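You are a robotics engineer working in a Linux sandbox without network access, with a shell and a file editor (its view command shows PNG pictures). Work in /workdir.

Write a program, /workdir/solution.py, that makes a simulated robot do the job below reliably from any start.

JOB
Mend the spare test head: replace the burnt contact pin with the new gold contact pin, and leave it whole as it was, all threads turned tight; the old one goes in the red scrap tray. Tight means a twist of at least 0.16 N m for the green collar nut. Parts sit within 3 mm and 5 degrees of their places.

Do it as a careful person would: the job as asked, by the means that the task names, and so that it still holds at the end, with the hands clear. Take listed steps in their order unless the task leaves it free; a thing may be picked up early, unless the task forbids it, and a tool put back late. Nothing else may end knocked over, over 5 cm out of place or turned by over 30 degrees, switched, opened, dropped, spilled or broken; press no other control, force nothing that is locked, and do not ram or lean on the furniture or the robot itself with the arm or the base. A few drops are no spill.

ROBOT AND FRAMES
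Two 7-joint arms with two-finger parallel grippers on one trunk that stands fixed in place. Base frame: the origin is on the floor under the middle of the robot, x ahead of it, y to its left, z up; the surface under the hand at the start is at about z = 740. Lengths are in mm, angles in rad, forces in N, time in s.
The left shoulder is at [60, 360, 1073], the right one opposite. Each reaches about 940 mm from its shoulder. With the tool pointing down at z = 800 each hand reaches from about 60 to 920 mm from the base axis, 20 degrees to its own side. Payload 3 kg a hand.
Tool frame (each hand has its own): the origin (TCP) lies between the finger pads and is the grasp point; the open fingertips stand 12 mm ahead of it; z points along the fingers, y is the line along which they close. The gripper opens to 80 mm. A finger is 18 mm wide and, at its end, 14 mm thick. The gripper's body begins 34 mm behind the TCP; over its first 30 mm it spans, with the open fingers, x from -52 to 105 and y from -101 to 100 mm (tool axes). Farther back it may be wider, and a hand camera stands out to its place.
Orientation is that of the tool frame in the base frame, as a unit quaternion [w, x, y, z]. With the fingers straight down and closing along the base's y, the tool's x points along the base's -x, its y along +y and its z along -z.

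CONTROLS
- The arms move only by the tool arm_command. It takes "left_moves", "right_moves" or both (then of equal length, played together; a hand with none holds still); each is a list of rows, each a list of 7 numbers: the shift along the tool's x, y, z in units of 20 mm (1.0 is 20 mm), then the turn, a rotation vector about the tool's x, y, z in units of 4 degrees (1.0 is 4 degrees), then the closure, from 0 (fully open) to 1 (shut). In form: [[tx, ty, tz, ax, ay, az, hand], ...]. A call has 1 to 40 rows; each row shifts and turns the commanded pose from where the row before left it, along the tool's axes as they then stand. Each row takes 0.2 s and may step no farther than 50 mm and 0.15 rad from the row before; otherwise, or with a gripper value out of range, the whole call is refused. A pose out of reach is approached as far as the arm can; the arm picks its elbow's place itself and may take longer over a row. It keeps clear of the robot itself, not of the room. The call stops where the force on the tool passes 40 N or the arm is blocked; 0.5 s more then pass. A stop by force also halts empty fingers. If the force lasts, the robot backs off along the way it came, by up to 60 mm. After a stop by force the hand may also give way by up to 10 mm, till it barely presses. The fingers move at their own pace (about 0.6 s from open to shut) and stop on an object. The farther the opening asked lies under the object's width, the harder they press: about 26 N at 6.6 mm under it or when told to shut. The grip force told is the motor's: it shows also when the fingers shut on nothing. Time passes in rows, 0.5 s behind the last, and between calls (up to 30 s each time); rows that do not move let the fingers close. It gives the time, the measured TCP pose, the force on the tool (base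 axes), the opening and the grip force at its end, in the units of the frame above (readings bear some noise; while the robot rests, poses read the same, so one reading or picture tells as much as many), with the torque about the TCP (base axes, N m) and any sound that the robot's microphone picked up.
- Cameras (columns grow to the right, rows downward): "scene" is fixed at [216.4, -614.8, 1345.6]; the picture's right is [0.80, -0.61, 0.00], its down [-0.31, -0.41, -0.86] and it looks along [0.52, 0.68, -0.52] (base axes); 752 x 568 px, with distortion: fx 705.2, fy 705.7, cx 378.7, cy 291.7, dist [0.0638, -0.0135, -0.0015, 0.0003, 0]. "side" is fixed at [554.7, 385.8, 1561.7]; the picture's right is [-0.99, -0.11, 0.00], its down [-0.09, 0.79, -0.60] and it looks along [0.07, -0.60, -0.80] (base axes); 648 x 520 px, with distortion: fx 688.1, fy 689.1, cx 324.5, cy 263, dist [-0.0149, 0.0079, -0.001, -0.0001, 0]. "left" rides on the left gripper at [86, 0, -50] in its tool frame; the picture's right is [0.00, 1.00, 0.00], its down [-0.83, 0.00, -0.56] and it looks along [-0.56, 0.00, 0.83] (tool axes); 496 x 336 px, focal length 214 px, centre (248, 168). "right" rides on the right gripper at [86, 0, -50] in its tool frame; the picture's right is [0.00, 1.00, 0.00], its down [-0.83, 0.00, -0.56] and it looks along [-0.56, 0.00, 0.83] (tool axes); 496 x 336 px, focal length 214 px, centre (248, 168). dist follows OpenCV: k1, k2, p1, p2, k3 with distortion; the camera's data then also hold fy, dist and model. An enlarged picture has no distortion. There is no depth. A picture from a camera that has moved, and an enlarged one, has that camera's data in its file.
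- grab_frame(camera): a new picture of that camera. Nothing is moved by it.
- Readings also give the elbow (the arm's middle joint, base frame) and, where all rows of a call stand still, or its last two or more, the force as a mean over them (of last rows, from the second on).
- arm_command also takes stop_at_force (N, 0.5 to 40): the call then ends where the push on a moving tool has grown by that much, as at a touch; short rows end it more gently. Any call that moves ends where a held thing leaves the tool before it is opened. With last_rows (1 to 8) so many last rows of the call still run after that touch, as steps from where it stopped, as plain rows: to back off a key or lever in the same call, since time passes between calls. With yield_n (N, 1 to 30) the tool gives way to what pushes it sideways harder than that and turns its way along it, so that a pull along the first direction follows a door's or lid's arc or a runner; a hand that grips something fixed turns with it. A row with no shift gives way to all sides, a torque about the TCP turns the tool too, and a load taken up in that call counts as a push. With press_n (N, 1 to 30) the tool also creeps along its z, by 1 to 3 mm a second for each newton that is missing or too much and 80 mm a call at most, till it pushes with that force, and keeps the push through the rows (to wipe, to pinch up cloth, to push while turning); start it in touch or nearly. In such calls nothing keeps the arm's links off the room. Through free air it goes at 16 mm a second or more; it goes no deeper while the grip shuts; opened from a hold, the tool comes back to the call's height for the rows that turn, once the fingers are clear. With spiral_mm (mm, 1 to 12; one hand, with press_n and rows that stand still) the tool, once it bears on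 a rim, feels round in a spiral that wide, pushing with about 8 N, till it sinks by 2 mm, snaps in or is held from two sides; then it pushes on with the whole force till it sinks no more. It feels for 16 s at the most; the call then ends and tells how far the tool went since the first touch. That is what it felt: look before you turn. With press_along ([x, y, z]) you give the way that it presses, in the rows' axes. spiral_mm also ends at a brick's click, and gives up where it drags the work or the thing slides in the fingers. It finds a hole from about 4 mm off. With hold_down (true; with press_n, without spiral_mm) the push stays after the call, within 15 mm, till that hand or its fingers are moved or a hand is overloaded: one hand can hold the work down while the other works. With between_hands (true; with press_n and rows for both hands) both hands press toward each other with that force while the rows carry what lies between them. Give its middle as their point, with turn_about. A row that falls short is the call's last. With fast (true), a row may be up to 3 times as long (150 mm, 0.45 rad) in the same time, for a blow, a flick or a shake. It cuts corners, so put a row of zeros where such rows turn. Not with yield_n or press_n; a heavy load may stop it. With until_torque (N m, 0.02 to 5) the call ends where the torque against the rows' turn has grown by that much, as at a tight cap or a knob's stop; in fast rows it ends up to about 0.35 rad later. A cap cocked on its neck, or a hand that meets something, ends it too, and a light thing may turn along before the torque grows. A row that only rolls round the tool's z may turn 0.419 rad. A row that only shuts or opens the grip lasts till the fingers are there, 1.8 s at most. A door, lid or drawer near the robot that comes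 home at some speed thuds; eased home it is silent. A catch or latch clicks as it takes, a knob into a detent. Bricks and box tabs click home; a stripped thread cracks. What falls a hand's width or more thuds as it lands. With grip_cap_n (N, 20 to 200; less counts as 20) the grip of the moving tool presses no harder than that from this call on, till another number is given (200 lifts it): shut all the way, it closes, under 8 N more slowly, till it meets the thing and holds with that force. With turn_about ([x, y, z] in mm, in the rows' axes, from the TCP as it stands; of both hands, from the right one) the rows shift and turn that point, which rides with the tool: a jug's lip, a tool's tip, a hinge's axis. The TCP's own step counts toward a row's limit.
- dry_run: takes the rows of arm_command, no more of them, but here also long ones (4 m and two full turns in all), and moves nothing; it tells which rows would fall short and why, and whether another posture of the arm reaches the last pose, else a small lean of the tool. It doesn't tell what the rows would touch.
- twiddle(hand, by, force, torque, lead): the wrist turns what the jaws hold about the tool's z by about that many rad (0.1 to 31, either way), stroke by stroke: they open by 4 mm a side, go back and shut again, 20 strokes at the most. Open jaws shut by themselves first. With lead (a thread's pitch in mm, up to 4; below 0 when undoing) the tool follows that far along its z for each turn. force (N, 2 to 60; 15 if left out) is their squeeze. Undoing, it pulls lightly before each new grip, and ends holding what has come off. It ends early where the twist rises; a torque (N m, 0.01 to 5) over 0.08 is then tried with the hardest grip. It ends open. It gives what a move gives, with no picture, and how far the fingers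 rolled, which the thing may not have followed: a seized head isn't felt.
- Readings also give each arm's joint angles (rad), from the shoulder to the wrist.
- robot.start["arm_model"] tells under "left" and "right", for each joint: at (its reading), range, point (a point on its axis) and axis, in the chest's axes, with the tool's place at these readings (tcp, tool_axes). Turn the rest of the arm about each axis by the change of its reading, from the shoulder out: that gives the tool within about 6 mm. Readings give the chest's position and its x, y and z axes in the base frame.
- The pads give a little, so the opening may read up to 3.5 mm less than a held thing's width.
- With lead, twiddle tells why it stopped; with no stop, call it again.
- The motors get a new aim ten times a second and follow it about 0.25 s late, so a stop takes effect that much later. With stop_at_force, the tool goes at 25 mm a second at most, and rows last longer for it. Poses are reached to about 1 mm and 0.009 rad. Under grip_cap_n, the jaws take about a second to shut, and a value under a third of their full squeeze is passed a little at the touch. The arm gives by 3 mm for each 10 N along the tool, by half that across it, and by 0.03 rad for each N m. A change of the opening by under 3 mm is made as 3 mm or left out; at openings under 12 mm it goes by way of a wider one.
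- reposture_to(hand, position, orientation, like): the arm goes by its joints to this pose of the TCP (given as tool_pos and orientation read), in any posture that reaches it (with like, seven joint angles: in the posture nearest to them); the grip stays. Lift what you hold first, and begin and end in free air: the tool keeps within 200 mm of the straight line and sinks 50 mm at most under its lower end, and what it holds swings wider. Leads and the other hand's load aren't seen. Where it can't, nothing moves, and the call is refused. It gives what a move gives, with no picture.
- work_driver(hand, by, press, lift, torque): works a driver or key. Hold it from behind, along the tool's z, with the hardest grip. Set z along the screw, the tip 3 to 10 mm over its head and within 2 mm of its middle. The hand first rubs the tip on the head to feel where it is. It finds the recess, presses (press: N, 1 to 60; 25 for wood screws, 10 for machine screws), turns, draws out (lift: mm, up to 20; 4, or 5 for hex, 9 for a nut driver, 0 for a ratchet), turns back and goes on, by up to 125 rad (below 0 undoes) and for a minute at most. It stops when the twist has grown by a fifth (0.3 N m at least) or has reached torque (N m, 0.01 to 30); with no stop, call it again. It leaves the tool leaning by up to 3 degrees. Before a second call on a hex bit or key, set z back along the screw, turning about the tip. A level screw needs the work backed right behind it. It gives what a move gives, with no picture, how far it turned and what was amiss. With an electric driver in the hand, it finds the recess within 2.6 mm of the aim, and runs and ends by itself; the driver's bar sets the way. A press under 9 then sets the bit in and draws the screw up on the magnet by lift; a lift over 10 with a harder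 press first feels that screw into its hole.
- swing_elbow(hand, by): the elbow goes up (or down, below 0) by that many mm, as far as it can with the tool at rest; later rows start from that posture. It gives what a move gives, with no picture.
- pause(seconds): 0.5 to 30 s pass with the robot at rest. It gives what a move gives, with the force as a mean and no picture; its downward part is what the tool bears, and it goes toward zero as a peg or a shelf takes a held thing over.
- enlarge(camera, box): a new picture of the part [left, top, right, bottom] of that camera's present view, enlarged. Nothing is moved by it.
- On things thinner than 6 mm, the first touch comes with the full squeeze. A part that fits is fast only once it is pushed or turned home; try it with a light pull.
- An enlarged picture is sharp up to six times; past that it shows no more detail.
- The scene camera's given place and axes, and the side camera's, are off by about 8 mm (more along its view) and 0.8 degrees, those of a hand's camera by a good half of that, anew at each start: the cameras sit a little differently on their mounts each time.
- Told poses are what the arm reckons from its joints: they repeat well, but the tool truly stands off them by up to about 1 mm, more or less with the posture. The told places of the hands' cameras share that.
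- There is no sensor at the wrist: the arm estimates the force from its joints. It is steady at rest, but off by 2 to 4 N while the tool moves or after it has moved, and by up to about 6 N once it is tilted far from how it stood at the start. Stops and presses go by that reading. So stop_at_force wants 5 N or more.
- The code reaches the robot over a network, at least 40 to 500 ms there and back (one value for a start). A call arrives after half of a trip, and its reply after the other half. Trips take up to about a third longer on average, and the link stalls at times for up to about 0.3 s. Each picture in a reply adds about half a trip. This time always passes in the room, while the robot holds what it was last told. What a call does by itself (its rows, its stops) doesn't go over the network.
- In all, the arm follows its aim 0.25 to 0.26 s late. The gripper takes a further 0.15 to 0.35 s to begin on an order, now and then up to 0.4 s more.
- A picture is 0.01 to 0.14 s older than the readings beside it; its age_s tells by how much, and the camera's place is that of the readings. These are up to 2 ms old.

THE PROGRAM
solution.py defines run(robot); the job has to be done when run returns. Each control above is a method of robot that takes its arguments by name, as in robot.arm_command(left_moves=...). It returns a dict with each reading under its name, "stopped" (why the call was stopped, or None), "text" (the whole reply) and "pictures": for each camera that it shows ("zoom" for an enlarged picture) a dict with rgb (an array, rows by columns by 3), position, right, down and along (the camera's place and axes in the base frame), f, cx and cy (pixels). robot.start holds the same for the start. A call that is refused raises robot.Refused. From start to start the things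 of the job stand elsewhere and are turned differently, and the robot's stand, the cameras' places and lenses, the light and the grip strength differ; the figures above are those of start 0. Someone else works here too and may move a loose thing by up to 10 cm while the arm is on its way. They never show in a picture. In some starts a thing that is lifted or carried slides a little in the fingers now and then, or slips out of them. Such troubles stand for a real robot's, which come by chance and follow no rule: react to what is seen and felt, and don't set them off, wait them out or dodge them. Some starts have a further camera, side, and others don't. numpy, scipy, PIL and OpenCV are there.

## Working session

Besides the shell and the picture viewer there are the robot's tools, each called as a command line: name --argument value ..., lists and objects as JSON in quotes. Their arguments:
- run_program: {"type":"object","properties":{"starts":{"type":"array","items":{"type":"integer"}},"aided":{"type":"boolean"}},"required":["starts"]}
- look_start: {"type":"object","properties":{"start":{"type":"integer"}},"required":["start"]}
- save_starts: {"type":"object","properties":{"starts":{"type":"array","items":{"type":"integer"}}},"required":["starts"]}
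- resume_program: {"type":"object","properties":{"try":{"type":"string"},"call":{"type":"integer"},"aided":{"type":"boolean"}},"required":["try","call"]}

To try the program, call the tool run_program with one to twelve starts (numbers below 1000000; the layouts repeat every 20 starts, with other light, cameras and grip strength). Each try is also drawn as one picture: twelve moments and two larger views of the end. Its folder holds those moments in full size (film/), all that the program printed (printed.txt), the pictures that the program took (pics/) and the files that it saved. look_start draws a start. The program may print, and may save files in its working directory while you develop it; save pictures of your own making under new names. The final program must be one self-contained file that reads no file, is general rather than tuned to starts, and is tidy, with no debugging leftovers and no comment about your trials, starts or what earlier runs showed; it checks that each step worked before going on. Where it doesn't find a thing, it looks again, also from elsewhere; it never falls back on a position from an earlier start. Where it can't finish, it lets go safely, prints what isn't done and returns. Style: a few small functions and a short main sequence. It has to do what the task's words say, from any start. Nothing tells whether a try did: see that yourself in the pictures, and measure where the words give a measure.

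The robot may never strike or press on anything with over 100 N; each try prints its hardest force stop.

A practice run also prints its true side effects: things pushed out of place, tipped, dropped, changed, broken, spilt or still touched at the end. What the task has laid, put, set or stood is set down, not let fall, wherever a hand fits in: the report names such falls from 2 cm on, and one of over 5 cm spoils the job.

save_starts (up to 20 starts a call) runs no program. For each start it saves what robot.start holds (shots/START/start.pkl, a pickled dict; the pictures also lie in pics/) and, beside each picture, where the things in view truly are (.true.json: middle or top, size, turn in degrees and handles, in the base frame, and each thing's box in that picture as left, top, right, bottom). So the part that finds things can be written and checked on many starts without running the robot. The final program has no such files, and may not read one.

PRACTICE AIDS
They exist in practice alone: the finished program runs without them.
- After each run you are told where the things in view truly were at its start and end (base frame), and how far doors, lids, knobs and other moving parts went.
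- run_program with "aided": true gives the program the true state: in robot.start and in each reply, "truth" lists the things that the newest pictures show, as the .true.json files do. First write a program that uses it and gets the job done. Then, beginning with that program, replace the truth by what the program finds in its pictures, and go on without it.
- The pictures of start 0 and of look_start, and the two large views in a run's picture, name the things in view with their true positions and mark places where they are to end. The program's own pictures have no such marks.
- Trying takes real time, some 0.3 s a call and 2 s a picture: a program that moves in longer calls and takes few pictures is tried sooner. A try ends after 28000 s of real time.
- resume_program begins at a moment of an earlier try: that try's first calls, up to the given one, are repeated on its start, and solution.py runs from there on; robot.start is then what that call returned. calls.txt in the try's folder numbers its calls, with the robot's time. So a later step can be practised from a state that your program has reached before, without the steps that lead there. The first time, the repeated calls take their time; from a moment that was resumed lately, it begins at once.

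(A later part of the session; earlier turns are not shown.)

run_program --starts '[0,4,5,7]' --aided true

```text
start 0: the program ran to its end; ended at 862 s after 357 calls; force stops 0; side effects: none; picture: runs/018_start0/film.png
truly, at the start (base frame, mm): gold contact pin middle [613.0, 59.0, 775.0], turned -109.0 degrees; steel nose sleeve middle [700.0, -10.0, 817.0], turned -90.0 degrees; green collar nut middle [700.0, -10.0, 803.0], turned -90.0 degrees; burnt contact pin middle [700.0, -10.0, 817.0], turned -90.0 degrees; red scrap tray top [710.0, -230.0, 744.0], turned -90.0 degrees; red scrap tray middle [710.0, -230.0, 752.0], turned -90.0 degrees; spare pin block middle [620.0, 80.0, 750.0], turned -109.0 degrees; leaflet middle [940.0, -203.0, 873.0], turned -102.0 degrees
truly, at the end (base frame, mm): gold contact pin middle [700.0, -10.0, 817.0], turned -43.0 degrees; white pin insulator middle [699.0, -10.0, 815.0], turned -163.0 degrees; steel nose sleeve middle [700.0, -10.0, 817.0], turned -59.0 degrees; green collar nut middle [700.0, -10.0, 803.0], turned 97.0 degrees; burnt contact pin middle [712.0, -233.0, 750.0], turned -120.0 degrees; red scrap tray top [710.0, -230.0, 744.0], turned -90.0 degrees
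lt 0
      stop 666.6 [699.6, -11.3, 823.5] F [-0.3, -0.1, 0.5] w 24.8 stopped in row 11 (right hand): the force on the tool changed by as much as was asked; the 
 671.3 #102 lower nose sleeve: [700.8 -11.4 823. ]
 672.9 #103 confirm nose sleeve: True [0.59] mid [700.  -11.8 816.5] tilt 0.0 | err [ 1.  -0.8 -0.5] true tilt 0
 676.2 #105 confirm collar nut: False [0.0] mid [559.9 -79.4 748.5] tilt 0.0 | err [27.9  7.6 -0.5] true tilt 0
 686.1 #108 triangulate collar nut: 0.87 mid [532.2 -87.7 749. ] tilt 0.0 | err [ 0.2 -0.7 -0. ] true tilt 0
 688.4 #109 triangulate collar nut: 0.73 mid [532.1 -87.8 749.4] tilt 180.0 | err [ 0.1 -0.8  0.4] true tilt 0
 690.6 #110 triangulate collar nut: 0.31 mid [526.8 -86.2 759.6] tilt 88.8 | err [-5.2  0.8 10.6] true tilt 0
 692.8 #111 triangulate collar nut: 0.26 mid [526.5 -86.9 759.4] tilt 88.6 | err [-5.5  0.1 10.4] true tilt 0
 692.8 #111 seek collar nut: mid [532.2 -87.7 749. ] tilt 0.0 | err [ 0.2 -0.7 -0. ] true tilt 0
 695.9 #112 confirm collar nut: True [0.84] mid [533.  -88.1 749. ] tilt 0.0 | err [ 1.  -1.1 -0. ] true tilt 0
 695.9 #113 plan collar nut: right grasp [533.  -88.1 760. ] [0. 0.] end [0. 0.] spot [700.7 -11.1 799. ] dry 9
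 701.1 #114 confirm collar nut: True [0.8] mid [532.8 -87.8 749. ] tilt 0.0 | err [ 0.8 -0.8 -0. ] true tilt 0
 717.6 #114 pick collar nut: w 38.9 hold [ 0.2  0.3 -0.6]
 721.9 #116 inspect collar nut: [0.73] hold [ 0.1  0.2 -0.3] axis [ -0.7  -0.4 -57.3] mid [701.  -11.2 879.7] tilt 0.8 | err [ 1.  -0.2 -0.3] true tilt 0
      stop 734.9 [700.5, -10.6, 818.3] F [1.3, 1.3, -1.2] w 38.9 stopped in row 7 (right hand): the force on the tool changed by as much as was asked; the  
 739.7 #116 lower collar nut: [700.4 -10.4 818.5]
 741.0 #117 confirm collar nut: True [0.63] mid [700.4 -11.1 807.5] tilt 0.0 | err [ 0.4 -1.1  0.5] true tilt 0
 745.1 #119 confirm collar nut: True [0.6] mid [700.7 -10.9 807.5] tilt 0.0 | err [ 0.7 -0.9  0.5] true tilt 0
      stop 758.8 [701.3, -10.7, 818.5] F [0.2, 0.4, -0.4] w 38.9 stopped in row 4 (right hand): the force on the tool changed by as much as was asked; the  
      twiddle 25 t 824.2 [700.3, -11.3, 815.5] w 58.8 rolled  17.279 strokes: 7
      twiddle 25 t 850.1 [699.8, -10.8, 816.0] w 59.0 rolled  1.518 strokes: 3 stopped: the twist at the wrist rose to the torque asked for
 856.7 #120 confirm collar nut: True [0.61] mid [700.6 -11.1 802.5] tilt 0.0 | err [ 0.6 -1.1 -0.5] true tilt 0
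 856.7 #120 tighten collar nut: 
The test head is mended.

start 4: the program ran to its end; ended at 2278 s after 1783 calls; force stops 0; side effects: probe insulator on the floor; picture: runs/018_start4/film.png
truly, at the start (base frame, mm): gold contact pin middle [630.0, 319.0, 775.0], turned -109.0 degrees; steel nose sleeve middle [600.0, 90.0, 817.0], turned -90.0 degrees; green collar nut middle [600.0, 90.0, 803.0], turned -90.0 degrees; burnt contact pin middle [600.0, 90.0, 817.0], turned -90.0 degrees; red scrap tray top [610.0, -130.0, 744.0], turned -90.0 degrees; spare pin block middle [638.0, 339.0, 750.0], turned -109.0 degrees; red scrap tray middle [610.0, -130.0, 752.0], turned -90.0 degrees; leaflet middle [798.0, -150.0, 873.0], turned -85.0 degrees
truly, at the end (base frame, mm): gold contact pin middle [630.0, 319.0, 775.0], turned -109.0 degrees; steel nose sleeve middle [451.0, 16.0, 755.0], turned -90.0 degrees; green collar nut middle [510.0, 41.0, 749.0], turned 167.0 degrees; burnt contact pin middle [600.0, 90.0, 817.0], turned -90.0 degrees; red scrap tray top [610.0, -130.0, 744.0], turned -90.0 degrees; spare pin block middle [638.0, 339.0, 750.0], turned -109.0 degrees
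18.1 142.2 745. ] tilt 98.2 | err [-61.9 -58.8 732. ] true tilt 180
2216.4 #855 triangulate insulator: 0.33 mid [567.2 142.1 746.3] tilt 97.8 | err [-112.8  -58.9  733.3] true tilt 180
2218.1 #856 triangulate insulator: 0.22 mid [564.8 149.3 752.2] tilt 180.0 | err [-115.2  -51.7  739.2] true tilt 180
2219.8 #857 triangulate insulator: 0.19 mid [564.5 147.9 749.9] tilt 0.0 | err [-115.5  -53.1  736.9] true tilt 180
2221.5 #858 triangulate insulator: 0.27 mid [587.3 141.6 744.5] tilt 80.6 | err [-92.7 -59.4 731.5] true tilt 180
2227.3 #860 triangulate insulator: 0.00 mid [609.7  97.5 782.3] tilt 180.0 | err [ -70.3 -103.5  769.3] true tilt 180
2229.0 #861 triangulate insulator: 0.00 mid [609.4  98.3 765.5] tilt 0.0 | err [ -70.6 -102.7  752.5] true tilt 180
2230.9 #862 triangulate insulator: 0.00 mid [610.5  99.5 759.4] tilt 85.4 | err [ -69.5 -101.5  746.4] true tilt 180
2232.6 #863 triangulate insulator: 0.00 mid [608.8  97.  759.4] tilt 93.2 | err [ -71.2 -104.   746.4] true tilt 180
2239.4 #865 triangulate insulator: 0.17 mid [616.4 313.3 748.8] tilt 89.4 | err [-63.6 112.3 735.8] true tilt 180
2248.2 #868 triangulate insulator: 0.28 mid [505.7  41.2 751.2] tilt 180.0 | err [-174.3 -159.8  738.2] true tilt 180
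2249.9 #869 triangulate insulator: 0.18 mid [504.   41.7 753.3] tilt 0.0 | err [-176.  -159.3  740.3] true tilt 180
2251.6 #870 triangulate insulator: 0.32 mid [509.6  41.7 753.8] tilt 93.5 | err [-170.4 -159.3  740.8] true tilt 180
2253.3 #871 triangulate insulator: 0.32 mid [510.7  42.1 755. ] tilt 96.8 | err [-169.3 -158.9  742. ] true tilt 180
2264.5 #874 triangulate insulator: 0.07 mid [802.1  24.8 752.8] tilt 180.0 | err [ 122.1 -176.2  739.8] true tilt 180
2266.2 #875 triangulate insulator: 0.06 mid [803.9  24.7 750.9] tilt 0.0 | err [ 123.9 -176.3  737.9] true tilt 180
2267.9 #876 triangulate insulator: 0.17 mid [812.1  19.1 746.6] tilt 98.6 | err [ 132.1 -181.9  733.6] true tilt 180
2269.5 #877 triangulate insulator: 0.14 mid [810.5  22.7 744.9] tilt 82.4 | err [ 130.5 -178.3  731.9] true tilt 180
  SEEK FAILED insulator {'name': 'white pin insulator', 'centre': [680.0, 201.0, 13.0], 'size': [19.0, 18.0, 25.0], 'yaw': 21.0, 'tilt': 180, 'foot_top_z': [0.0, 25.0]}
  truth pose 0.0 [678.  199.    5.5] [-0. -0. -1.]
2274.5 #880 confirm insulator: False [0.0] mid [678. 199.  13.] tilt 180.0 | err [-2. -2.  0.] true tilt 180
Trying again: the insulator does not show clearly.
The test head is not mended: the insulator did not get to its place.

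start 5: the program ran to its end; ended at 2080 s after 1741 calls; force stops 0; side effects: probe collar on the floor; probe insulator is still touched; picture: runs/018_start5/film.png
truly, at the start (base frame, mm): gold contact pin middle [578.0, 158.0, 775.0], turned -120.0 degrees; steel nose sleeve middle [600.0, 40.0, 817.0], turned -90.0 degrees; green collar nut middle [600.0, 40.0, 803.0], turned -90.0 degrees; burnt contact pin middle [600.0, 40.0, 817.0], turned -90.0 degrees; red scrap tray top [610.0, -180.0, 744.0], turned -90.0 degrees; spare pin block middle [590.0, 177.0, 750.0], turned -120.0 degrees; red scrap tray middle [610.0, -180.0, 752.0], turned -90.0 degrees; leaflet middle [856.0, -112.0, 873.0], turned -86.0 degrees
truly, at the end (base frame, mm): gold contact pin middle [600.0, 40.0, 817.0], turned 79.0 degrees; white pin insulator middle [89.0, -43.0, 153.0], turned 165.0 degrees; steel nose sleeve middle [436.0, -86.0, 754.0], turned -36.0 degrees; green collar nut middle [282.0, -79.0, 9.0], turned 170.0 degrees; burnt contact pin middle [608.0, -180.0, 750.0], turned -90.0 degrees; red scrap tray top [610.0, -181.0, 744.0], turned -90.0 degrees
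tilt 0
2026.8 #804 triangulate insulator: 0.40 mid [437.6 -84.  757.8] tilt 89.1 | err [348.6 -41.  604.8] true tilt 0
2028.2 #805 triangulate insulator: 0.39 mid [434.5 -85.2 764.2] tilt 180.0 | err [345.5 -42.2 611.2] true tilt 0
2029.6 #806 triangulate insulator: 0.44 mid [435.7 -86.  762.6] tilt 86.0 | err [346.7 -43.  609.6] true tilt 0
2034.7 #808 triangulate insulator: 0.06 mid [257.5 -82.9 752.5] tilt 180.0 | err [168.5 -39.9 599.5] true tilt 0
2036.1 #809 triangulate insulator: 0.03 mid [254.9 -78.9 768.4] tilt 0.0 | err [165.9 -35.9 615.4] true tilt 0
2037.5 #810 triangulate insulator: 0.06 mid [250.1 -80.4 757.2] tilt 87.7 | err [161.1 -37.4 604.2] true tilt 0
2038.9 #811 triangulate insulator: 0.08 mid [ 250.9 -102.   747.5] tilt 90.0 | err [161.9 -59.  594.5] true tilt 0
2051.5 #815 triangulate insulator: 0.24 mid [616.2 -12.7 753.2] tilt 100.6 | err [527.2  30.3 600.2] true tilt 0
2052.9 #816 triangulate insulator: 0.18 mid [585.  -15.8 748.7] tilt 171.7 | err [496.   27.2 595.7] true tilt 0
2054.3 #817 triangulate insulator: 0.17 mid [583.8 -17.3 749.2] tilt 0.0 | err [494.8  25.7 596.2] true tilt 0
2055.8 #818 triangulate insulator: 0.20 mid [613.3 -12.1 745.3] tilt 86.7 | err [524.3  30.9 592.3] true tilt 0
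2061.7 #820 triangulate insulator: 0.08 mid [ 253.3 -228.6  788.5] tilt 180.0 | err [ 164.3 -185.6  635.5] true tilt 0
2063.1 #821 triangulate insulator: 0.06 mid [ 253.4 -229.7  784.5] tilt 0.0 | err [ 164.4 -186.7  631.5] true tilt 0
2064.4 #822 triangulate insulator: 0.06 mid [ 252.5 -226.8  770.6] tilt 90.4 | err [ 163.5 -183.8  617.6] true tilt 0
2065.8 #823 triangulate insulator: 0.06 mid [ 254.1 -227.8  768.5] tilt 89.7 | err [ 165.1 -184.8  615.5] true tilt 0
2070.8 #825 triangulate insulator: 0.12 mid [254.5  16.9 794.4] tilt 180.0 | err [165.5  59.9 641.4] true tilt 0
2072.3 #826 triangulate insulator: 0.09 mid [255.2  16.2 793.6] tilt 0.0 | err [166.2  59.2 640.6] true tilt 0
2073.8 #827 triangulate insulator: 0.09 mid [249.8   8.7 746.1] tilt 86.4 | err [160.8  51.7 593.1] true tilt 0
2075.1 #828 triangulate insulator: 0.08 mid [250.2  18.1 791.7] tilt 92.3 | err [161.2  61.1 638.7] true tilt 0
2075.1 #828 seek insulator: mid [435.8 -86.3 761.3] tilt 84.4 | err [346.8 -43.3 608.3] true tilt 0
2077.2 #829 confirm insulator: False [0.32] mid [435.8 -86.3 761.3] tilt 84.4 | err [346.8 -43.3 608.3] true tilt 0
Trying again: the insulator does not show clearly.
The test head is not mended: the insulator did not get to its place.

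start 7: the program ran to its end; ended at 1043 s after 598 calls; force stops 0; side effects: probe head on the floor; burnt pin was dropped, not set down; picture: runs/018_start7/film.png
truly, at the start (base frame, mm): gold contact pin middle [605.0, 168.0, 775.0], turned -102.0 degrees; steel nose sleeve middle [700.0, 40.0, 817.0], turned -90.0 degrees; green collar nut middle [700.0, 40.0, 803.0], turned -90.0 degrees; burnt contact pin middle [700.0, 40.0, 817.0], turned -90.0 degrees; red scrap tray top [710.0, -180.0, 744.0], turned -90.0 degrees; red scrap tray middle [710.0, -180.0, 752.0], turned -90.0 degrees; leaflet middle [906.0, -143.0, 873.0], turned -81.0 degrees; spare pin block middle [609.0, 189.0, 750.0], turned -102.0 degrees
truly, at the end (base frame, mm): gold contact pin middle [700.0, 40.0, 817.0], turned -101.0 degrees; white pin insulator middle [700.0, 41.0, 815.0], turned -57.0 degrees; steel nose sleeve middle [504.0, 244.0, 14.0], turned 2.0 degrees; green collar nut middle [553.0, 44.0, 749.0], turned -71.0 degrees; burnt contact pin middle [705.0, -177.0, 750.0], turned -88.0 degrees; red scrap tray top [710.0, -180.0, 744.0], turned -90.0 degrees
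966.9 #210 confirm nose sleeve: True [0.53] mid [546.2  45.6 752.2] tilt 180.0 | err [  42.2 -198.4  738.2] true tilt 95
 966.9 #211 plan nose sleeve: right grasp [546.2  45.6 754.6] [ 0. 30.] end [ -60. -105.] spot [560. -32. 740.] dry 19
 971.8 #212 confirm nose sleeve: False [0.0] mid [546.2  45.6 752.2] tilt 180.0 | err [  42.2 -198.4  738.2] true tilt 95
Trying again: the nose sleeve has moved.
 977.4 #213 confirm nose sleeve: True [0.54] mid [546.1  45.7 752.2] tilt 180.0 | err [  42.1 -198.3  738.2] true tilt 95
 977.4 #214 plan nose sleeve: right grasp [546.1  45.7 754.6] [150.  30.] end [ -60. -105.] spot [560. -32. 740.] dry 20
 985.4 #215 confirm nose sleeve: False [0.05] mid [546.1  45.7 752.2] tilt 180.0 | err [  42.1 -198.3  738.2] true tilt 95
Trying again: the nose sleeve has moved.
 994.2 #216 confirm nose sleeve: True [0.56] mid [546.2  45.8 752.2] tilt 180.0 | err [  42.2 -198.2  738.2] true tilt 95
 994.2 #217 plan nose sleeve: right grasp [546.2  45.8 754.6] [ 0. 30.] end [ -60. -105.] spot [560. -32. 740.] dry 21
 999.0 #218 confirm nose sleeve: False [0.0] mid [546.2  45.8 752.2] tilt 180.0 | err [  42.2 -198.2  738.2] true tilt 95
Trying again: the nose sleeve has moved.
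1004.7 #219 confirm nose sleeve: True [0.54] mid [546.   45.7 752.2] tilt 180.0 | err [  42.  -198.3  738.2] true tilt 95
1004.7 #220 plan nose sleeve: right grasp [546.   45.7 754.6] [ 0. 30.] end [ -60. -105.] spot [560. -32. 740.] dry 22
1009.6 #221 confirm nose sleeve: False [0.0] mid [546.   45.7 752.2] tilt 180.0 | err [  42.  -198.3  738.2] true tilt 95
Trying again: the nose sleeve has moved.
1015.2 #222 confirm nose sleeve: True [0.56] mid [546.1  45.5 752.2] tilt 180.0 | err [  42.1 -198.5  738.2] true tilt 95
1015.2 #223 plan nose sleeve: right grasp [546.1  45.5 754.6] [ 0. 30.] end [ -60. -105.] spot [560. -32. 740.] dry 23
1020.2 #224 confirm nose sleeve: False [0.0] mid [546.1  45.5 752.2] tilt 180.0 | err [  42.1 -198.5  738.2] true tilt 95
Trying again: the nose sleeve has moved.
1025.8 #225 confirm nose sleeve: True [0.56] mid [546.2  45.5 752.2] tilt 180.0 | err [  42.2 -198.5  738.2] true tilt 95
1025.8 #226 plan nose sleeve: right grasp [546.2  45.5 754.6] [150.  30.] end [ -60. -105.] spot [560. -32. 740.] dry 24
1033.8 #227 confirm nose sleeve: False [0.06] mid [546.2  45.5 752.2] tilt 180.0 | err [  42.2 -198.5  738.2] true tilt 95
Trying again: the nose sleeve has moved.
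The test head is not mended: the nose sleeve did not get to its place.
```

```bash
cd /workdir; for s in 0 4 5 7; do echo "== $s"; grep -E "DROP|truth|Trying|seek|SEEK|plan|stop |lower|inspect|pick" runs/018_start$s/printed.txt | cut -c1-170 | awk '!/SEEK FAILED|truth pose/ || c++<2' | head -62; done
```

```text
== 0
  57.7 #16 seek gold pin: mid [615.4  58.3 774.5] tilt 0.0 | err [ 2.4 -0.7 -0.5] true tilt 0
  91.4 #26 plan collar nut: right grasp [700.5 -11.3 813.5] [0. 0.] end [0. 0.] spot [560. -80. 740.] dry 1
 195.2 #27 pick collar nut: w 39.3 hold [0. 0. 0.]
 204.7 #29 inspect collar nut: [0.61] hold [-1.4 -0.3  0.6] axis [ -0.8   0.1 -57.3] mid [560.8 -80.7 878.3] tilt 0.5 | err [ 0.8 -0.7  0.3] true tilt 0
      stop 215.8 [558.9, -78.8, 760.6] F [0.2, 0.6, -0.4] w 39.3 stopped in row 14 (right hand): the force on the tool changed by as much as was asked; the 
 221.8 #29 lower collar nut: [560.3 -79.1 759.5]
 226.9 #33 plan nose sleeve: right grasp [700.5 -10.8 823. ] [ 0. 15.] end [0. 0.] spot [ 528. -148.  740.] dry 2
 245.9 #34 pick nose sleeve: w 25.0 hold [-0.1  0.5 -0.8]
  DROP nose sleeve at [-99.4 -49.2 911.4] [29.  -2.8]
      ** truth green collar nut [559.0, -79.0, 749.0] -> [533.0, -87.0, 749.0] tilt 0
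Trying again: the nose sleeve slipped out of the fingers.
 284.7 #46 seek nose sleeve: mid [565.5 -80.9 754.7] tilt 0.0 | err [-0.5 -0.9 -0.3] true tilt 0
 291.1 #50 plan insulator: right grasp [700.7 -11.2 822. ] [0. 0.] end [0. 0.] spot [560. -12. 740.] dry 3
 310.2 #51 pick insulator: w 18.5 hold [ 0.4 -0.5 -0.1]
  DROP insulator at [-124.8  -62.2  900.8] [ -9.9 -12.1]
Trying again: the insulator slipped out of the fingers.
 355.2 #65 seek insulator: mid [539.6  60.  748.5] tilt 84.1 | err [ 1.6 -0.  -0.5] true tilt 90
 372.9 #69 plan burnt pin: right grasp [700.6 -11.1 818. ] [ 0. 15.] end [-30.  55.] spot [ 709.3 -229.9  744. ] dry 4
 393.6 #70 pick burnt pin: w 11.1 hold [ 0.7 -0.5  0.5]
 399.1 #72 inspect burnt pin: [0.66] hold [ 0.1  0.1 -0.1] axis [-15.4   0.1 -55.2] mid [ 711.2 -231.   917.2] tilt 55.5 | err [ 1.2 -1.  -0.8] true tilt 55
      ** truth burnt contact pin [709.0, -231.0, 762.0] -> [712.0, -233.0, 750.0] tilt 90
 416.9 #72 lower burnt pin: [ 710.6 -232.9  749.9]
 428.0 #76 plan gold pin: left grasp [614.3  58.8 775. ] [ 0. 15.] end [-0.  0.] spot [701.  -10.4 788.3] dry 5
 449.0 #77 pick gold pin: w 11.1 hold [-0.4  0.1  0.3]
  DROP gold pin at [ -4.5   3.3 901.2] [-0.  14.7]
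Trying again: the gold pin slipped out of the fingers.
 471.4 #83 seek gold pin: mid [571.4 -27.1 745.7] tilt 92.6 | err [ 0.4 -0.1 -0.3] true tilt 90
 482.0 #85 plan gold pin: right grasp [572.7 -27.6 755.6] [237.8  15. ] end [150.   0.] spot [700.7 -11.1 788.3] dry 6
 509.1 #86 pick gold pin: w 10.7 hold [2.5 0.  9.1]
 519.5 #88 inspect gold pin: [0.41] hold [ 1.1 -0.4  7.6] axis [ 55.5   0.3 -14.4] mid [684.6 -13.1 909.6] tilt 52.1 | err [ 0.6 -1.1  1.6] true tilt 52
      stop 539.4 [693.9, -7.8, 833.4] F [-1.2, -0.6, -0.1] w 10.7 stopped in row 6 (right hand): the force on the tool changed by as much as was asked; the  
      stop 544.2 [692.3, -6.2, 819.4] F [-2.1, 1.0, 0.8] w 10.7 stopped in row 3 (right hand): it sank and bears again, or is held from two sides; the commanded pose is n
      stop 545.7 [692.3, -6.2, 819.4] F [-1.6, 1.1, 0.4] w 10.7 stopped in row 3 (right hand): the force on the tool changed by as much as was asked; the  
 551.4 #88 lower gold pin: [699.1  -9.7 818. ]
 564.1 #92 plan insulator: left grasp [545.   64.8 753.7] [ 36.8 -15. ] end [-0.  0.] spot [701.  -10.4 802. ] dry 7
 586.4 #93 pick insulator: w 18.4 hold [-1.1 -0.1  5.2]
 592.5 #95 inspect insulator: [0.51] hold [0.1 0.4 6.2] axis [-53.4  -1.4 -20.8] mid [701.5 -10.1 929. ] tilt 1.6 | err [ 1.5 -0.1  0. ] true tilt 5
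      stop 607.5 [695.0, -10.2, 824.2] F [1.7, 6.4, -1.9] w 18.4 stopped in row 11 (left hand): the force on the tool changed by as much as was asked; the  
 613.1 #95 lower insulator: [700.8  -9.8 822. ]
 626.6 #99 plan nose sleeve: right grasp [567.1 -81.2 761.2] [  0. -15.] end [0. 0.] spot [700.7 -11.1 802. ] dry 8
 648.2 #100 pick nose sleeve: w 24.8 hold [-0.3 -0.6  0.4]
 652.4 #102 inspect nose sleeve: [0.59] hold [-1.4 -0.1  0.9] axis [ 15.7  -0.  -55.1] mid [701.2 -10.7 892.6] tilt 1.0 | err [ 2.2 -0.7 -0.4] true tilt 0
      stop 666.6 [699.6, -11.3, 823.5] F [-0.3, -0.1, 0.5] w 24.8 stopped in row 11 (right hand): the force on the tool changed by as much as was asked; the 
 671.3 #102 lower nose sleeve: [700.8 -11.4 823. ]
 692.8 #111 seek collar nut: mid [532.2 -87.7 749. ] tilt 0.0 | err [ 0.2 -0.7 -0. ] true tilt 0
 695.9 #113 plan collar nut: right grasp [533.  -88.1 760. ] [0. 0.] end [0. 0.] spot [700.7 -11.1 799. ] dry 9
 717.6 #114 pick collar nut: w 38.9 hold [ 0.2  0.3 -0.6]
 721.9 #116 inspect collar nut: [0.73] hold [ 0.1  0.2 -0.3] axis [ -0.7  -0.4 -57.3] mid [701.  -11.2 879.7] tilt 0.8 | err [ 1.  -0.2 -0.3] true tilt 0
      stop 734.9 [700.5, -10.6, 818.3] F [1.3, 1.3, -1.2] w 38.9 stopped in row 7 (right hand): the force on the tool changed by as much as was asked; the  
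 739.7 #116 lower collar nut: [700.4 -10.4 818.5]
      stop 758.8 [701.3, -10.7, 818.5] F [0.2, 0.4, -0.4] w 38.9 stopped in row 4 (right hand): the force on the tool changed by as much as was asked; the  
== 4
  36.4 #12 seek gold pin: mid [631.2 318.7 775.3] tilt 0.0 | err [ 1.2 -0.3  0.3] true tilt 0
  63.7 #22 plan collar nut: right grasp [600.7  90.5 813.5] [0. 0.] end [0. 0.] spot [460.  20. 740.] dry 1
 168.2 #23 pick collar nut: w 39.1 hold [0. 0. 0.]
  DROP collar nut at [-77.9 -39.4 899.9] [85.2 11.9]
Trying again: the collar nut slipped out of the fingers.
 191.1 #29 seek collar nut: mid [521.7  47.2 748.2] tilt 180.0 | err [ 0.7  0.2 -0.8] true tilt 180
 195.7 #33 plan nose sleeve: right grasp [600.5  90.1 823. ] [0. 0.] end [0. 0.] spot [452.  16. 740.] dry 2
 211.8 #34 pick nose sleeve: w 24.8 hold [-0.1  0.1  0.5]
 215.2 #36 inspect nose sleeve: [0.68] hold [-0.5  0.2  0.7] axis [  0.   -0.  -57.3] mid [453.3  16.2 882.6] tilt 0.2 | err [ 1.3  0.2 -0.4] true tilt 0
      stop 225.3 [451.7, 16.4, 761.2] F [-0.7, 0.4, 0.1] w 24.8 stopped in row 14 (right hand): the force on the tool changed by as much as was asked; the 
 230.7 #36 lower nose sleeve: [452.2  16.6 761. ]
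 235.0 #40 plan insulator: right grasp [600.6  90.2 822. ] [0. 0.] end [0. 0.] spot [456.  84. 740.] dry 3
 252.3 #41 pick insulator: w 18.3 hold [-0.2 -0.1  0.8]
  DROP insulator at [-58.5 -28.9 900.2] [22.2 14.5]
      ** truth green collar nut [521.0, 47.0, 749.0] -> [510.0, 41.0, 749.0] tilt 180
Trying again: the insulator slipped out of the fingers.
  SEEK FAILED insulator {'name': 'white pin insulator', 'centre': [680.0, 201.0, 13.0], 'size': [19.0, 18.0, 25.0], 'yaw': 21.0, 'tilt': 180, 'foot_top_z': [0.0, 25.0]}
  truth pose 0.0 [678.  199.    5.5] [-0. -0. -1.]
Trying again: the insulator does not show clearly.
Trying again: the insulator does not show clearly.
 815.3 #275 seek insulator: mid [597.3  91.4 808.2] tilt 0.0 | err [ -82.7 -109.6  795.2] true tilt 180
 907.9 #314 seek insulator: mid [448.1  15.5 763. ] tilt 97.0 | err [-231.9 -185.5  750. ] true tilt 180
 969.9 #339 seek insulator: mid [511.8  41.3 751.6] tilt 98.8 | err [-168.2 -159.7  738.6] true tilt 180
Trying again: the insulator does not show clearly.
1025.2 #363 seek insulator: mid [451.   16.6 765.5] tilt 180.0 | err [-229.  -184.4  752.5] true tilt 180
1090.2 #390 seek insulator: mid [510.3  40.9 756.6] tilt 93.7 | err [-169.7 -160.1  743.6] true tilt 180
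1152.4 #416 seek insulator: mid [451.6  17.8 762.5] tilt 180.0 | err [-228.4 -183.2  749.5] true tilt 180
Trying again: the insulator does not show clearly.
1217.4 #443 seek insulator: mid [509.4  40.4 756.5] tilt 92.1 | err [-170.6 -160.6  743.5] true tilt 180
1291.3 #473 seek insulator: mid [450.5  15.6 763.9] tilt 0.0 | err [-229.5 -185.4  750.9] true tilt 180
1354.5 #499 seek insulator: mid [450.3  15.5 762. ] tilt 0.0 | err [-229.7 -185.5  749. ] true tilt 180
Trying again: the insulator does not show clearly.
1572.6 #588 seek insulator: mid [606.8  94.4 787.9] tilt 0.0 | err [ -73.2 -106.6  774.9] true tilt 180
Trying again: the insulator does not show clearly.
1662.0 #624 seek insulator: mid [448.3  14.8 763.9] tilt 98.3 | err [-231.7 -186.2  750.9] true tilt 180
1717.9 #646 seek insulator: mid [563.6  38.3 756.3] tilt 91.8 | err [-116.4 -162.7  743.3] true tilt 180
1791.4 #677 seek insulator: mid [595.8  90.3 809.9] tilt 0.0 | err [ -84.2 -110.7  796.9] true tilt 180
Trying again: the insulator does not show clearly.
1878.8 #716 seek insulator: mid [448.5  17.2 764.9] tilt 0.0 | err [-231.5 -183.8  751.9] true tilt 180
Trying again: the insulator does not show clearly.
Trying again: the insulator does not show clearly.
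== 5
  27.2 #11 seek gold pin: mid [577.5 158.1 775.5] tilt 0.0 | err [-0.5  0.1  0.5] true tilt 0
  52.9 #21 plan collar nut: right grasp [599.3  40.1 813.5] [0. 0.] end [0. 0.] spot [460. -32. 740.] dry 1
 157.1 #22 pick collar nut: w 39.1 hold [0. 0. 0.]
  DROP collar nut at [-102.5  -51.2  900.5] [ 17.2 -40.2]
Trying again: the collar nut slipped out of the fingers.
  SEEK FAILED collar nut {'name': 'green collar nut', 'centre': [282.0, -79.0, 9.0], 'size': [40.0, 40.0, 17.0], 'yaw': 170.0, 'tilt': 180, 'foot_top_z': [0.0, 17.0]}
  truth pose 0.905198547687455 [280.  -77.5  -2. ] [-0. -0. -1.]
 211.8 #37 plan nose sleeve: right grasp [599.1  40.6 823. ] [0. 0.] end [0. 0.] spot [460. -32. 740.] dry 2
 226.7 #38 pick nose sleeve: w 24.7 hold [-0.2  0.3  0.4]
  DROP nose sleeve at [-94.2 -46.9 899.9] [ 50.9 -27.3]
Trying again: the nose sleeve slipped out of the fingers.
 273.3 #56 seek nose sleeve: mid [435.2 -86.3 753.3] tilt 180.0 | err [-0.8 -0.3 -0.7] true tilt 180
 277.9 #60 plan insulator: right grasp [599.1  40.5 822. ] [0. 0.] end [0. 0.] spot [460. -16. 740.] dry 3
 293.3 #61 pick insulator: w 18.2 hold [-0.4 -0.1  0.6]
  DROP insulator at [-108.2  -53.5  889.3] [-0.  -0.2]
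Trying again: the insulator slipped out of the fingers.
 310.3 #68 seek insulator: mid [490.1 -12.7 753.1] tilt 0.0 | err [-1.9  0.3  0.1] true tilt 0
 314.5 #72 plan burnt pin: right grasp [598.9  40.5 818. ] [ 0. 15.] end [ 0. 55.] spot [ 608. -178.  744.] dry 4
 330.5 #73 pick burnt pin: w 10.8 hold [-0.6  0.2 -0.3]
  DROP burnt pin at [  0.9 -38.1 901.2] [ 0.1 15.2]
Trying again: the burnt pin slipped out of the fingers.
 352.0 #81 seek burnt pin: mid [599.1 -84.5 745.9] tilt 91.0 | err [-0.9  0.5 -0.1] true tilt 90
 354.0 #83 plan burnt pin: right grasp [599.4 -85.2 755.8] [89.1 15. ] end [  0. -55.] spot [ 608. -182.  744.] dry 5
 373.7 #84 pick burnt pin: w 10.6 hold [ 2.8 -0.1  9.5]
 378.6 #86 inspect burnt pin: [0.57] hold [ 2.5  0.6 11.2] axis [ 55.2   0.4 -15.3] mid [ 609.8 -179.2  895.3] tilt 53.2 | err [-0.2  0.8 -0.7] true tilt 53
      stop 388.1 [617.1, -180.0, 772.5] F [0.1, 0.7, 1.3] w 10.6 stopped in row 13 (right hand): the force on the tool changed by as much as was asked; the 
      ** truth burnt contact pin [611.0, -180.0, 764.0] -> [608.0, -180.0, 750.0] tilt 90
 393.6 #86 lower burnt pin: [ 611.  -179.4  749.9]
 401.0 #90 plan gold pin: left grasp [577.6 158.6 776. ] [ 30. -15.] end [-0.  0.] spot [599.   40.8 788.3] dry 6
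 418.9 #91 pick gold pin: w 11.0 hold [-0.6 -0.1 -0.2]
  DROP gold pin at [ -4.   19.9 900.1] [ 30.1 -14.7]
Trying again: the gold pin slipped out of the fingers.
 450.1 #102 seek gold pin: mid [695.   53.3 745.1] tilt 91.2 | err [-1.   0.3 -0.9] true tilt 90
 458.8 #104 plan gold pin: right grasp [694.8  53.4 755.1] [160.5 -15. ] end [0. 0.] spot [599.   39.9 788.3] dry 7
 480.4 #105 pick gold pin: w 10.3 hold [-2.3  0.  10.3]
 489.0 #107 inspect gold pin: [0.47] hold [0.5 0.3 9.6] axis [-55.3  -0.4 -15.2] mid [597.1  40.7 940.7] tilt 1.7 | err [-1.9  0.7 -1.3] true tilt 3
      stop 501.0 [589.4, 39.6, 826.9] F [0.3, 2.6, -0.7] w 10.6 stopped in row 4 (right hand): the force on the tool changed by as much as was asked; the  
      stop 505.1 [590.5, 39.6, 820.8] F [1.1, 0.8, -0.8] w 10.6 stopped in row 3 (right hand): it sank and bears again, or is held from two sides; the commanded pose is n
      stop 506.3 [590.4, 39.6, 821.6] F [0.6, 0.1, 7.8] w 10.6 stopped in row 3 (right hand): the force on the tool changed by as much as was asked; the  
 511.8 #107 lower gold pin: [599.4  40.  818. ]
 516.6 #111 plan insulator: right grasp [491.  -13.3 760.6] [0. 0.] end [0. 0.] spot [599.   39.9 802. ] dry 8
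      ** truth white pin insulator [492.0, -13.0, 753.0] -> [442.0, -36.0, 753.0] tilt 0
Trying again: the insulator has moved.
 535.5 #119 seek insulator: mid [439.1 -35.  753.2] tilt 0.0 | err [-2.9  1.   0.2] true tilt 0
 537.8 #121 plan insulator: right grasp [440.1 -36.1 760.7] [0. 0.] end [0. 0.] spot [599.   39.9 802. ] dry 9
 555.1 #122 pick insulator: w 18.2 hold [ 0.1  0.1 -0.7]
  DROP insulator at [-32.4 -15.9 898.5] [ -8. -17.]
Trying again: the insulator slipped out of the fingers.
 609.9 #147 seek insulator: mid [437.9 -89.9 757. ] tilt 180.0 | err [348.9 -47.9 604. ] true tilt 0
 676.3 #178 seek insulator: mid [435.4 -85.7 763.7] tilt 85.7 | err [346.4 -43.7 610.7] true tilt 0
 738.8 #207 seek insulator: mid [436.  -85.4 762.5] tilt 92.9 | err [347.  -43.4 609.5] true tilt 0
Trying again: the insulator does not show clearly.
 800.4 #236 seek insulator: mid [435.3 -86.  763.1] tilt 83.4 | err [346.3 -44.  610.1] true tilt 0
 862.6 #266 seek insulator: mid [438.1 -86.  758.5] tilt 91.8 | err [349.1 -44.  605.5] true tilt 0
 928.5 #296 seek insulator: mid [435.  -85.9 763.4] tilt 80.0 | err [346.  -43.9 610.4] true tilt 0
Trying again: the insulator does not show clearly.
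 994.5 #327 seek insulator: mid [434.3 -85.3 764.5] tilt 81.7 | err [345.3 -43.3 611.5] true tilt 0
1058.7 #357 seek insulator: mid [434.4 -85.7 766.8] tilt 88.5 | err [345.4 -43.7 613.8] true tilt 0
1126.2 #386 seek insulator: mid [437.5 -85.5 759.8] tilt 91.3 | err [348.5 -43.5 606.8] true tilt 0
Trying again: the insulator does not show clearly.
1194.8 #417 seek insulator: mid [435.3 -85.7 763.6] tilt 86.8 | err [346.3 -43.7 610.6] true tilt 0
1258.2 #445 seek insulator: mid [435.2 -86.  762.8] tilt 88.0 | err [346.2 -44.  609.8] true tilt 0
== 7
  39.7 #14 seek gold pin: mid [604.9 168.8 774. ] tilt 0.0 | err [-0.1  0.8 -1. ] true tilt 0
  67.8 #24 plan collar nut: right grasp [699.4  40.8 813.5] [0. 0.] end [0. 0.] spot [560. -28. 740.] dry 1
 170.6 #25 pick collar nut: w 37.4 hold [0. 0. 0.]
 179.2 #27 inspect collar nut: [0.31] hold [ 0.   0.5 10. ] axis [  1.5  -1.3 -57.3] mid [559.2 -27.2 868.6] tilt 2.1 | err [-0.8  0.8 -0.4] true tilt 5
      stop 181.0 [560.7, -28.2, 824.6] F [0.5, -1.8, 0.2] w 0.0 stopped in row 4 (right hand): the held thing left the tool; the commanded pose is now the 
Trying again: the collar nut slipped out of the fingers.
 196.9 #33 seek collar nut: mid [556.6  41.5 748.3] tilt 180.0 | err [-0.4  0.5 -0.7] true tilt 180
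 201.3 #37 plan nose sleeve: right grasp [699.  41. 823.] [ 0. 15.] end [0. 0.] spot [560. -36. 740.] dry 2
 217.7 #38 pick nose sleeve: w 25.0 hold [ 0.3  0.6 -0.4]
 221.2 #40 inspect nose sleeve: [0.66] hold [-0.3  0.9  0.7] axis [-15.   -0.3 -55.3] mid [560.8 -31.7 893. ] tilt 0.4 | err [-0.2  1.3 -1. ] true tilt 0
      stop 231.0 [559.2, -31.7, 760.5] F [0.3, -0.7, 1.0] w 25.0 stopped in row 14 (right hand): the force on the tool changed by as much as was asked; the 
 236.8 #40 lower nose sleeve: [559.7 -30.8 761. ]
 240.3 #44 plan insulator: right grasp [698.8  41.1 822. ] [0. 0.] end [0. 0.] spot [512. -80. 740.] dry 3
 256.7 #45 pick insulator: w 18.6 hold [-0.4  0.6 -1.1]
 260.8 #47 inspect insulator: [0.65] hold [-0.9  0.6 -0.9] axis [  0.2   0.  -57.3] mid [588.6 -91.8 883.7] tilt 0.1 | err [-0.4  1.2 -0.3] true tilt 0
      stop 270.5 [588.0, -92.1, 758.8] F [0.0, -1.9, -0.1] w 18.6 stopped in row 13 (right hand): the force on the tool changed by as much as was asked; the 
 276.0 #47 lower insulator: [588.9 -91.5 760. ]
 279.7 #51 plan burnt pin: right grasp [699.   41.3 818. ] [ 0. 15.] end [-60.  55.] spot [ 708. -176.  744.] dry 4
 297.3 #52 pick burnt pin: w 11.1 hold [-0.7 -0.3  0.5]
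  DROP burnt pin at [   9.1 -187.7  901.1] [ 0.1 15.2]
Trying again: the burnt pin slipped out of the fingers.
 314.6 #58 seek burnt pin: mid [ 709.5 -145.5  773.4] tilt 0.0 | err [-0.5  1.5  0.4] true tilt 0
 316.7 #60 plan burnt pin: right grasp [ 709.8 -145.7  773.9] [ 90. -45.] end [  0. -55.] spot [ 709.1 -178.3  744. ] dry 5
 338.1 #61 pick burnt pin: w 10.9 hold [ 0.  -0.2 -0.6]
 343.1 #63 inspect burnt pin: [0.54] hold [0.4 0.5 1.7] axis [ 40.3   0.8 -40.7] mid [ 710.6 -179.8  895.7] tilt 54.8 | err [ 0.6  1.2 -1.3] true tilt 55
      ** truth burnt contact pin [711.0, -180.0, 763.0] -> [705.0, -173.0, 750.0] tilt 90
 358.8 #63 lower burnt pin: [ 710.4 -179.5  749.9]
 373.3 #70 seek burnt pin: mid [ 704.5 -175.3  749.9] tilt 90.7 | err [-0.5  1.7 -0.1] true tilt 90
 382.4 #74 plan gold pin: left grasp [606.  168.4 774.5] [  0. -15.] end [-0.  0.] spot [699.9  40.9 788.3] dry 6
 400.5 #75 pick gold pin: w 11.1 hold [0.5 0.6 0.1]
 403.8 #77 inspect gold pin: [0.62] hold [ 0.7  0.7 -0.3] axis [ 14.4   0.  -55.5] mid [700.2  41.2 899.8] tilt 0.7 | err [ 0.2  1.2 -1.2] true tilt 0
      stop 416.0 [701.0, 39.7, 816.3] F [1.3, 1.9, 2.9] w 11.1 stopped in row 10 (left hand): the force on the tool changed by as much as was asked; the  
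 420.3 #77 lower gold pin: [700.4  40.4 818. ]
 431.1 #81 plan insulator: right grasp [589.  -91.7 760. ] [0. 0.] end [0. 0.] spot [699.6  41.  802. ] dry 7
 449.3 #82 pick insulator: w 18.5 hold [-0.1  0.6 -0.6]
  DROP insulator at [-43.9 -52.4 898.6] [ 20.9 -30.5]
Trying again: the insulator slipped out of the fingers.
 477.7 #93 seek insulator: mid [576.7 -78.2 748.5] tilt 90.7 | err [-1.3  0.8 -0.5] true tilt 90
 480.2 #95 plan insulator: right grasp [570.7 -74.8 755.7] [153.6 -45. ] end [0. 0.] spot [699.6  41.  802. ] dry 8
      stop 496.3 [571.4, -75.4, 763.7] F [0.3, 0.6, 0.3] w 34.7 stopped in row 4 (right hand): the force on the tool changed by as much as was asked; the  
Trying again: the fingers did not get around the insulator.
 506.2 #98 plan insulator: right grasp [570.7 -74.6 755.7] [153.6 -45. ] end [0. 0.] spot [699.6  41.  802. ] dry 9
      stop 522.1 [571.2, -75.2, 763.5] F [0.6, 1.2, 0.3] w 35.5 stopped in row 5 (right hand): the force on the tool changed by as much as was asked; the  
Trying again: the fingers did not get around the insulator.
 532.1 #101 plan insulator: right grasp [570.7 -74.6 755.7] [153.6 -45. ] end [0. 0.] spot [699.6  41.  802. ] dry 10
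      stop 548.2 [571.4, -74.7, 761.1] F [0.5, 0.4, 0.1] w 35.4 stopped in row 6 (right hand): the force on the tool changed by as much as was asked; the  
Trying again: the fingers did not get around the insulator.
 558.4 #104 plan insulator: right grasp [570.5 -75.1 755.7] [153.6 -45. ] end [0. 0.] spot [699.6  41.  802. ] dry 11
      stop 574.5 [571.2, -75.0, 761.0] F [0.7, 0.0, -0.4] w 34.6 stopped in row 6 (right hand): the force on the tool changed by as much as was asked; the  
Trying again: the fingers did not get around the insulator.
 584.7 #107 plan insulator: right grasp [570.7 -74.6 755.7] [153.6 -45. ] end [0. 0.] spot [699.6  41.  802. ] dry 12
      stop 601.1 [570.7, -74.9, 761.0] F [-0.2, 0.5, -0.7] w 34.8 stopped in row 7 (right hand): the force on the tool changed by as much as was asked; the  
Trying again: the fingers did not get around the insulator.
 611.3 #110 plan insulator: right grasp [570.6 -74.8 755.7] [153.6 -45. ] end [0. 0.] spot [699.6  41.  802. ] dry 13
      stop 627.9 [571.1, -74.9, 759.3] F [0.4, 0.0, -0.7] w 34.8 stopped in row 8 (right hand): the force on the tool changed by as much as was asked; the  
Trying again: the fingers did not get around the insulator.
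 638.1 #113 plan insulator: right grasp [570.7 -74.7 755.7] [153.6 -45. ] end [0. 0.] spot [699.6  41.  802. ] dry 14
      stop 654.6 [571.4, -75.3, 758.6] F [0.2, 0.9, -1.0] w 34.7 stopped in row 8 (right hand): the force on the tool changed by as much as was asked; the  
 661.0 #114 pick insulator: w 18.2 hold [-7.8  0.3  6.6]
 668.4 #116 inspect insulator: [0.6] hold [-5.1  0.7  6.7] axis [-39.9  -0.1 -41.1] mid [697.6  41.4 913.2] tilt 1.5 | err [-0.4  0.4 -1.8] true tilt 1
 686.0 #116 lower insulator: [699.9  40.7 822. ]
 706.4 #126 seek nose sleeve: mid [552.8 -28.3 753.7] tilt 0.0 | err [-1.2  1.7 -1.3] true tilt 0
```

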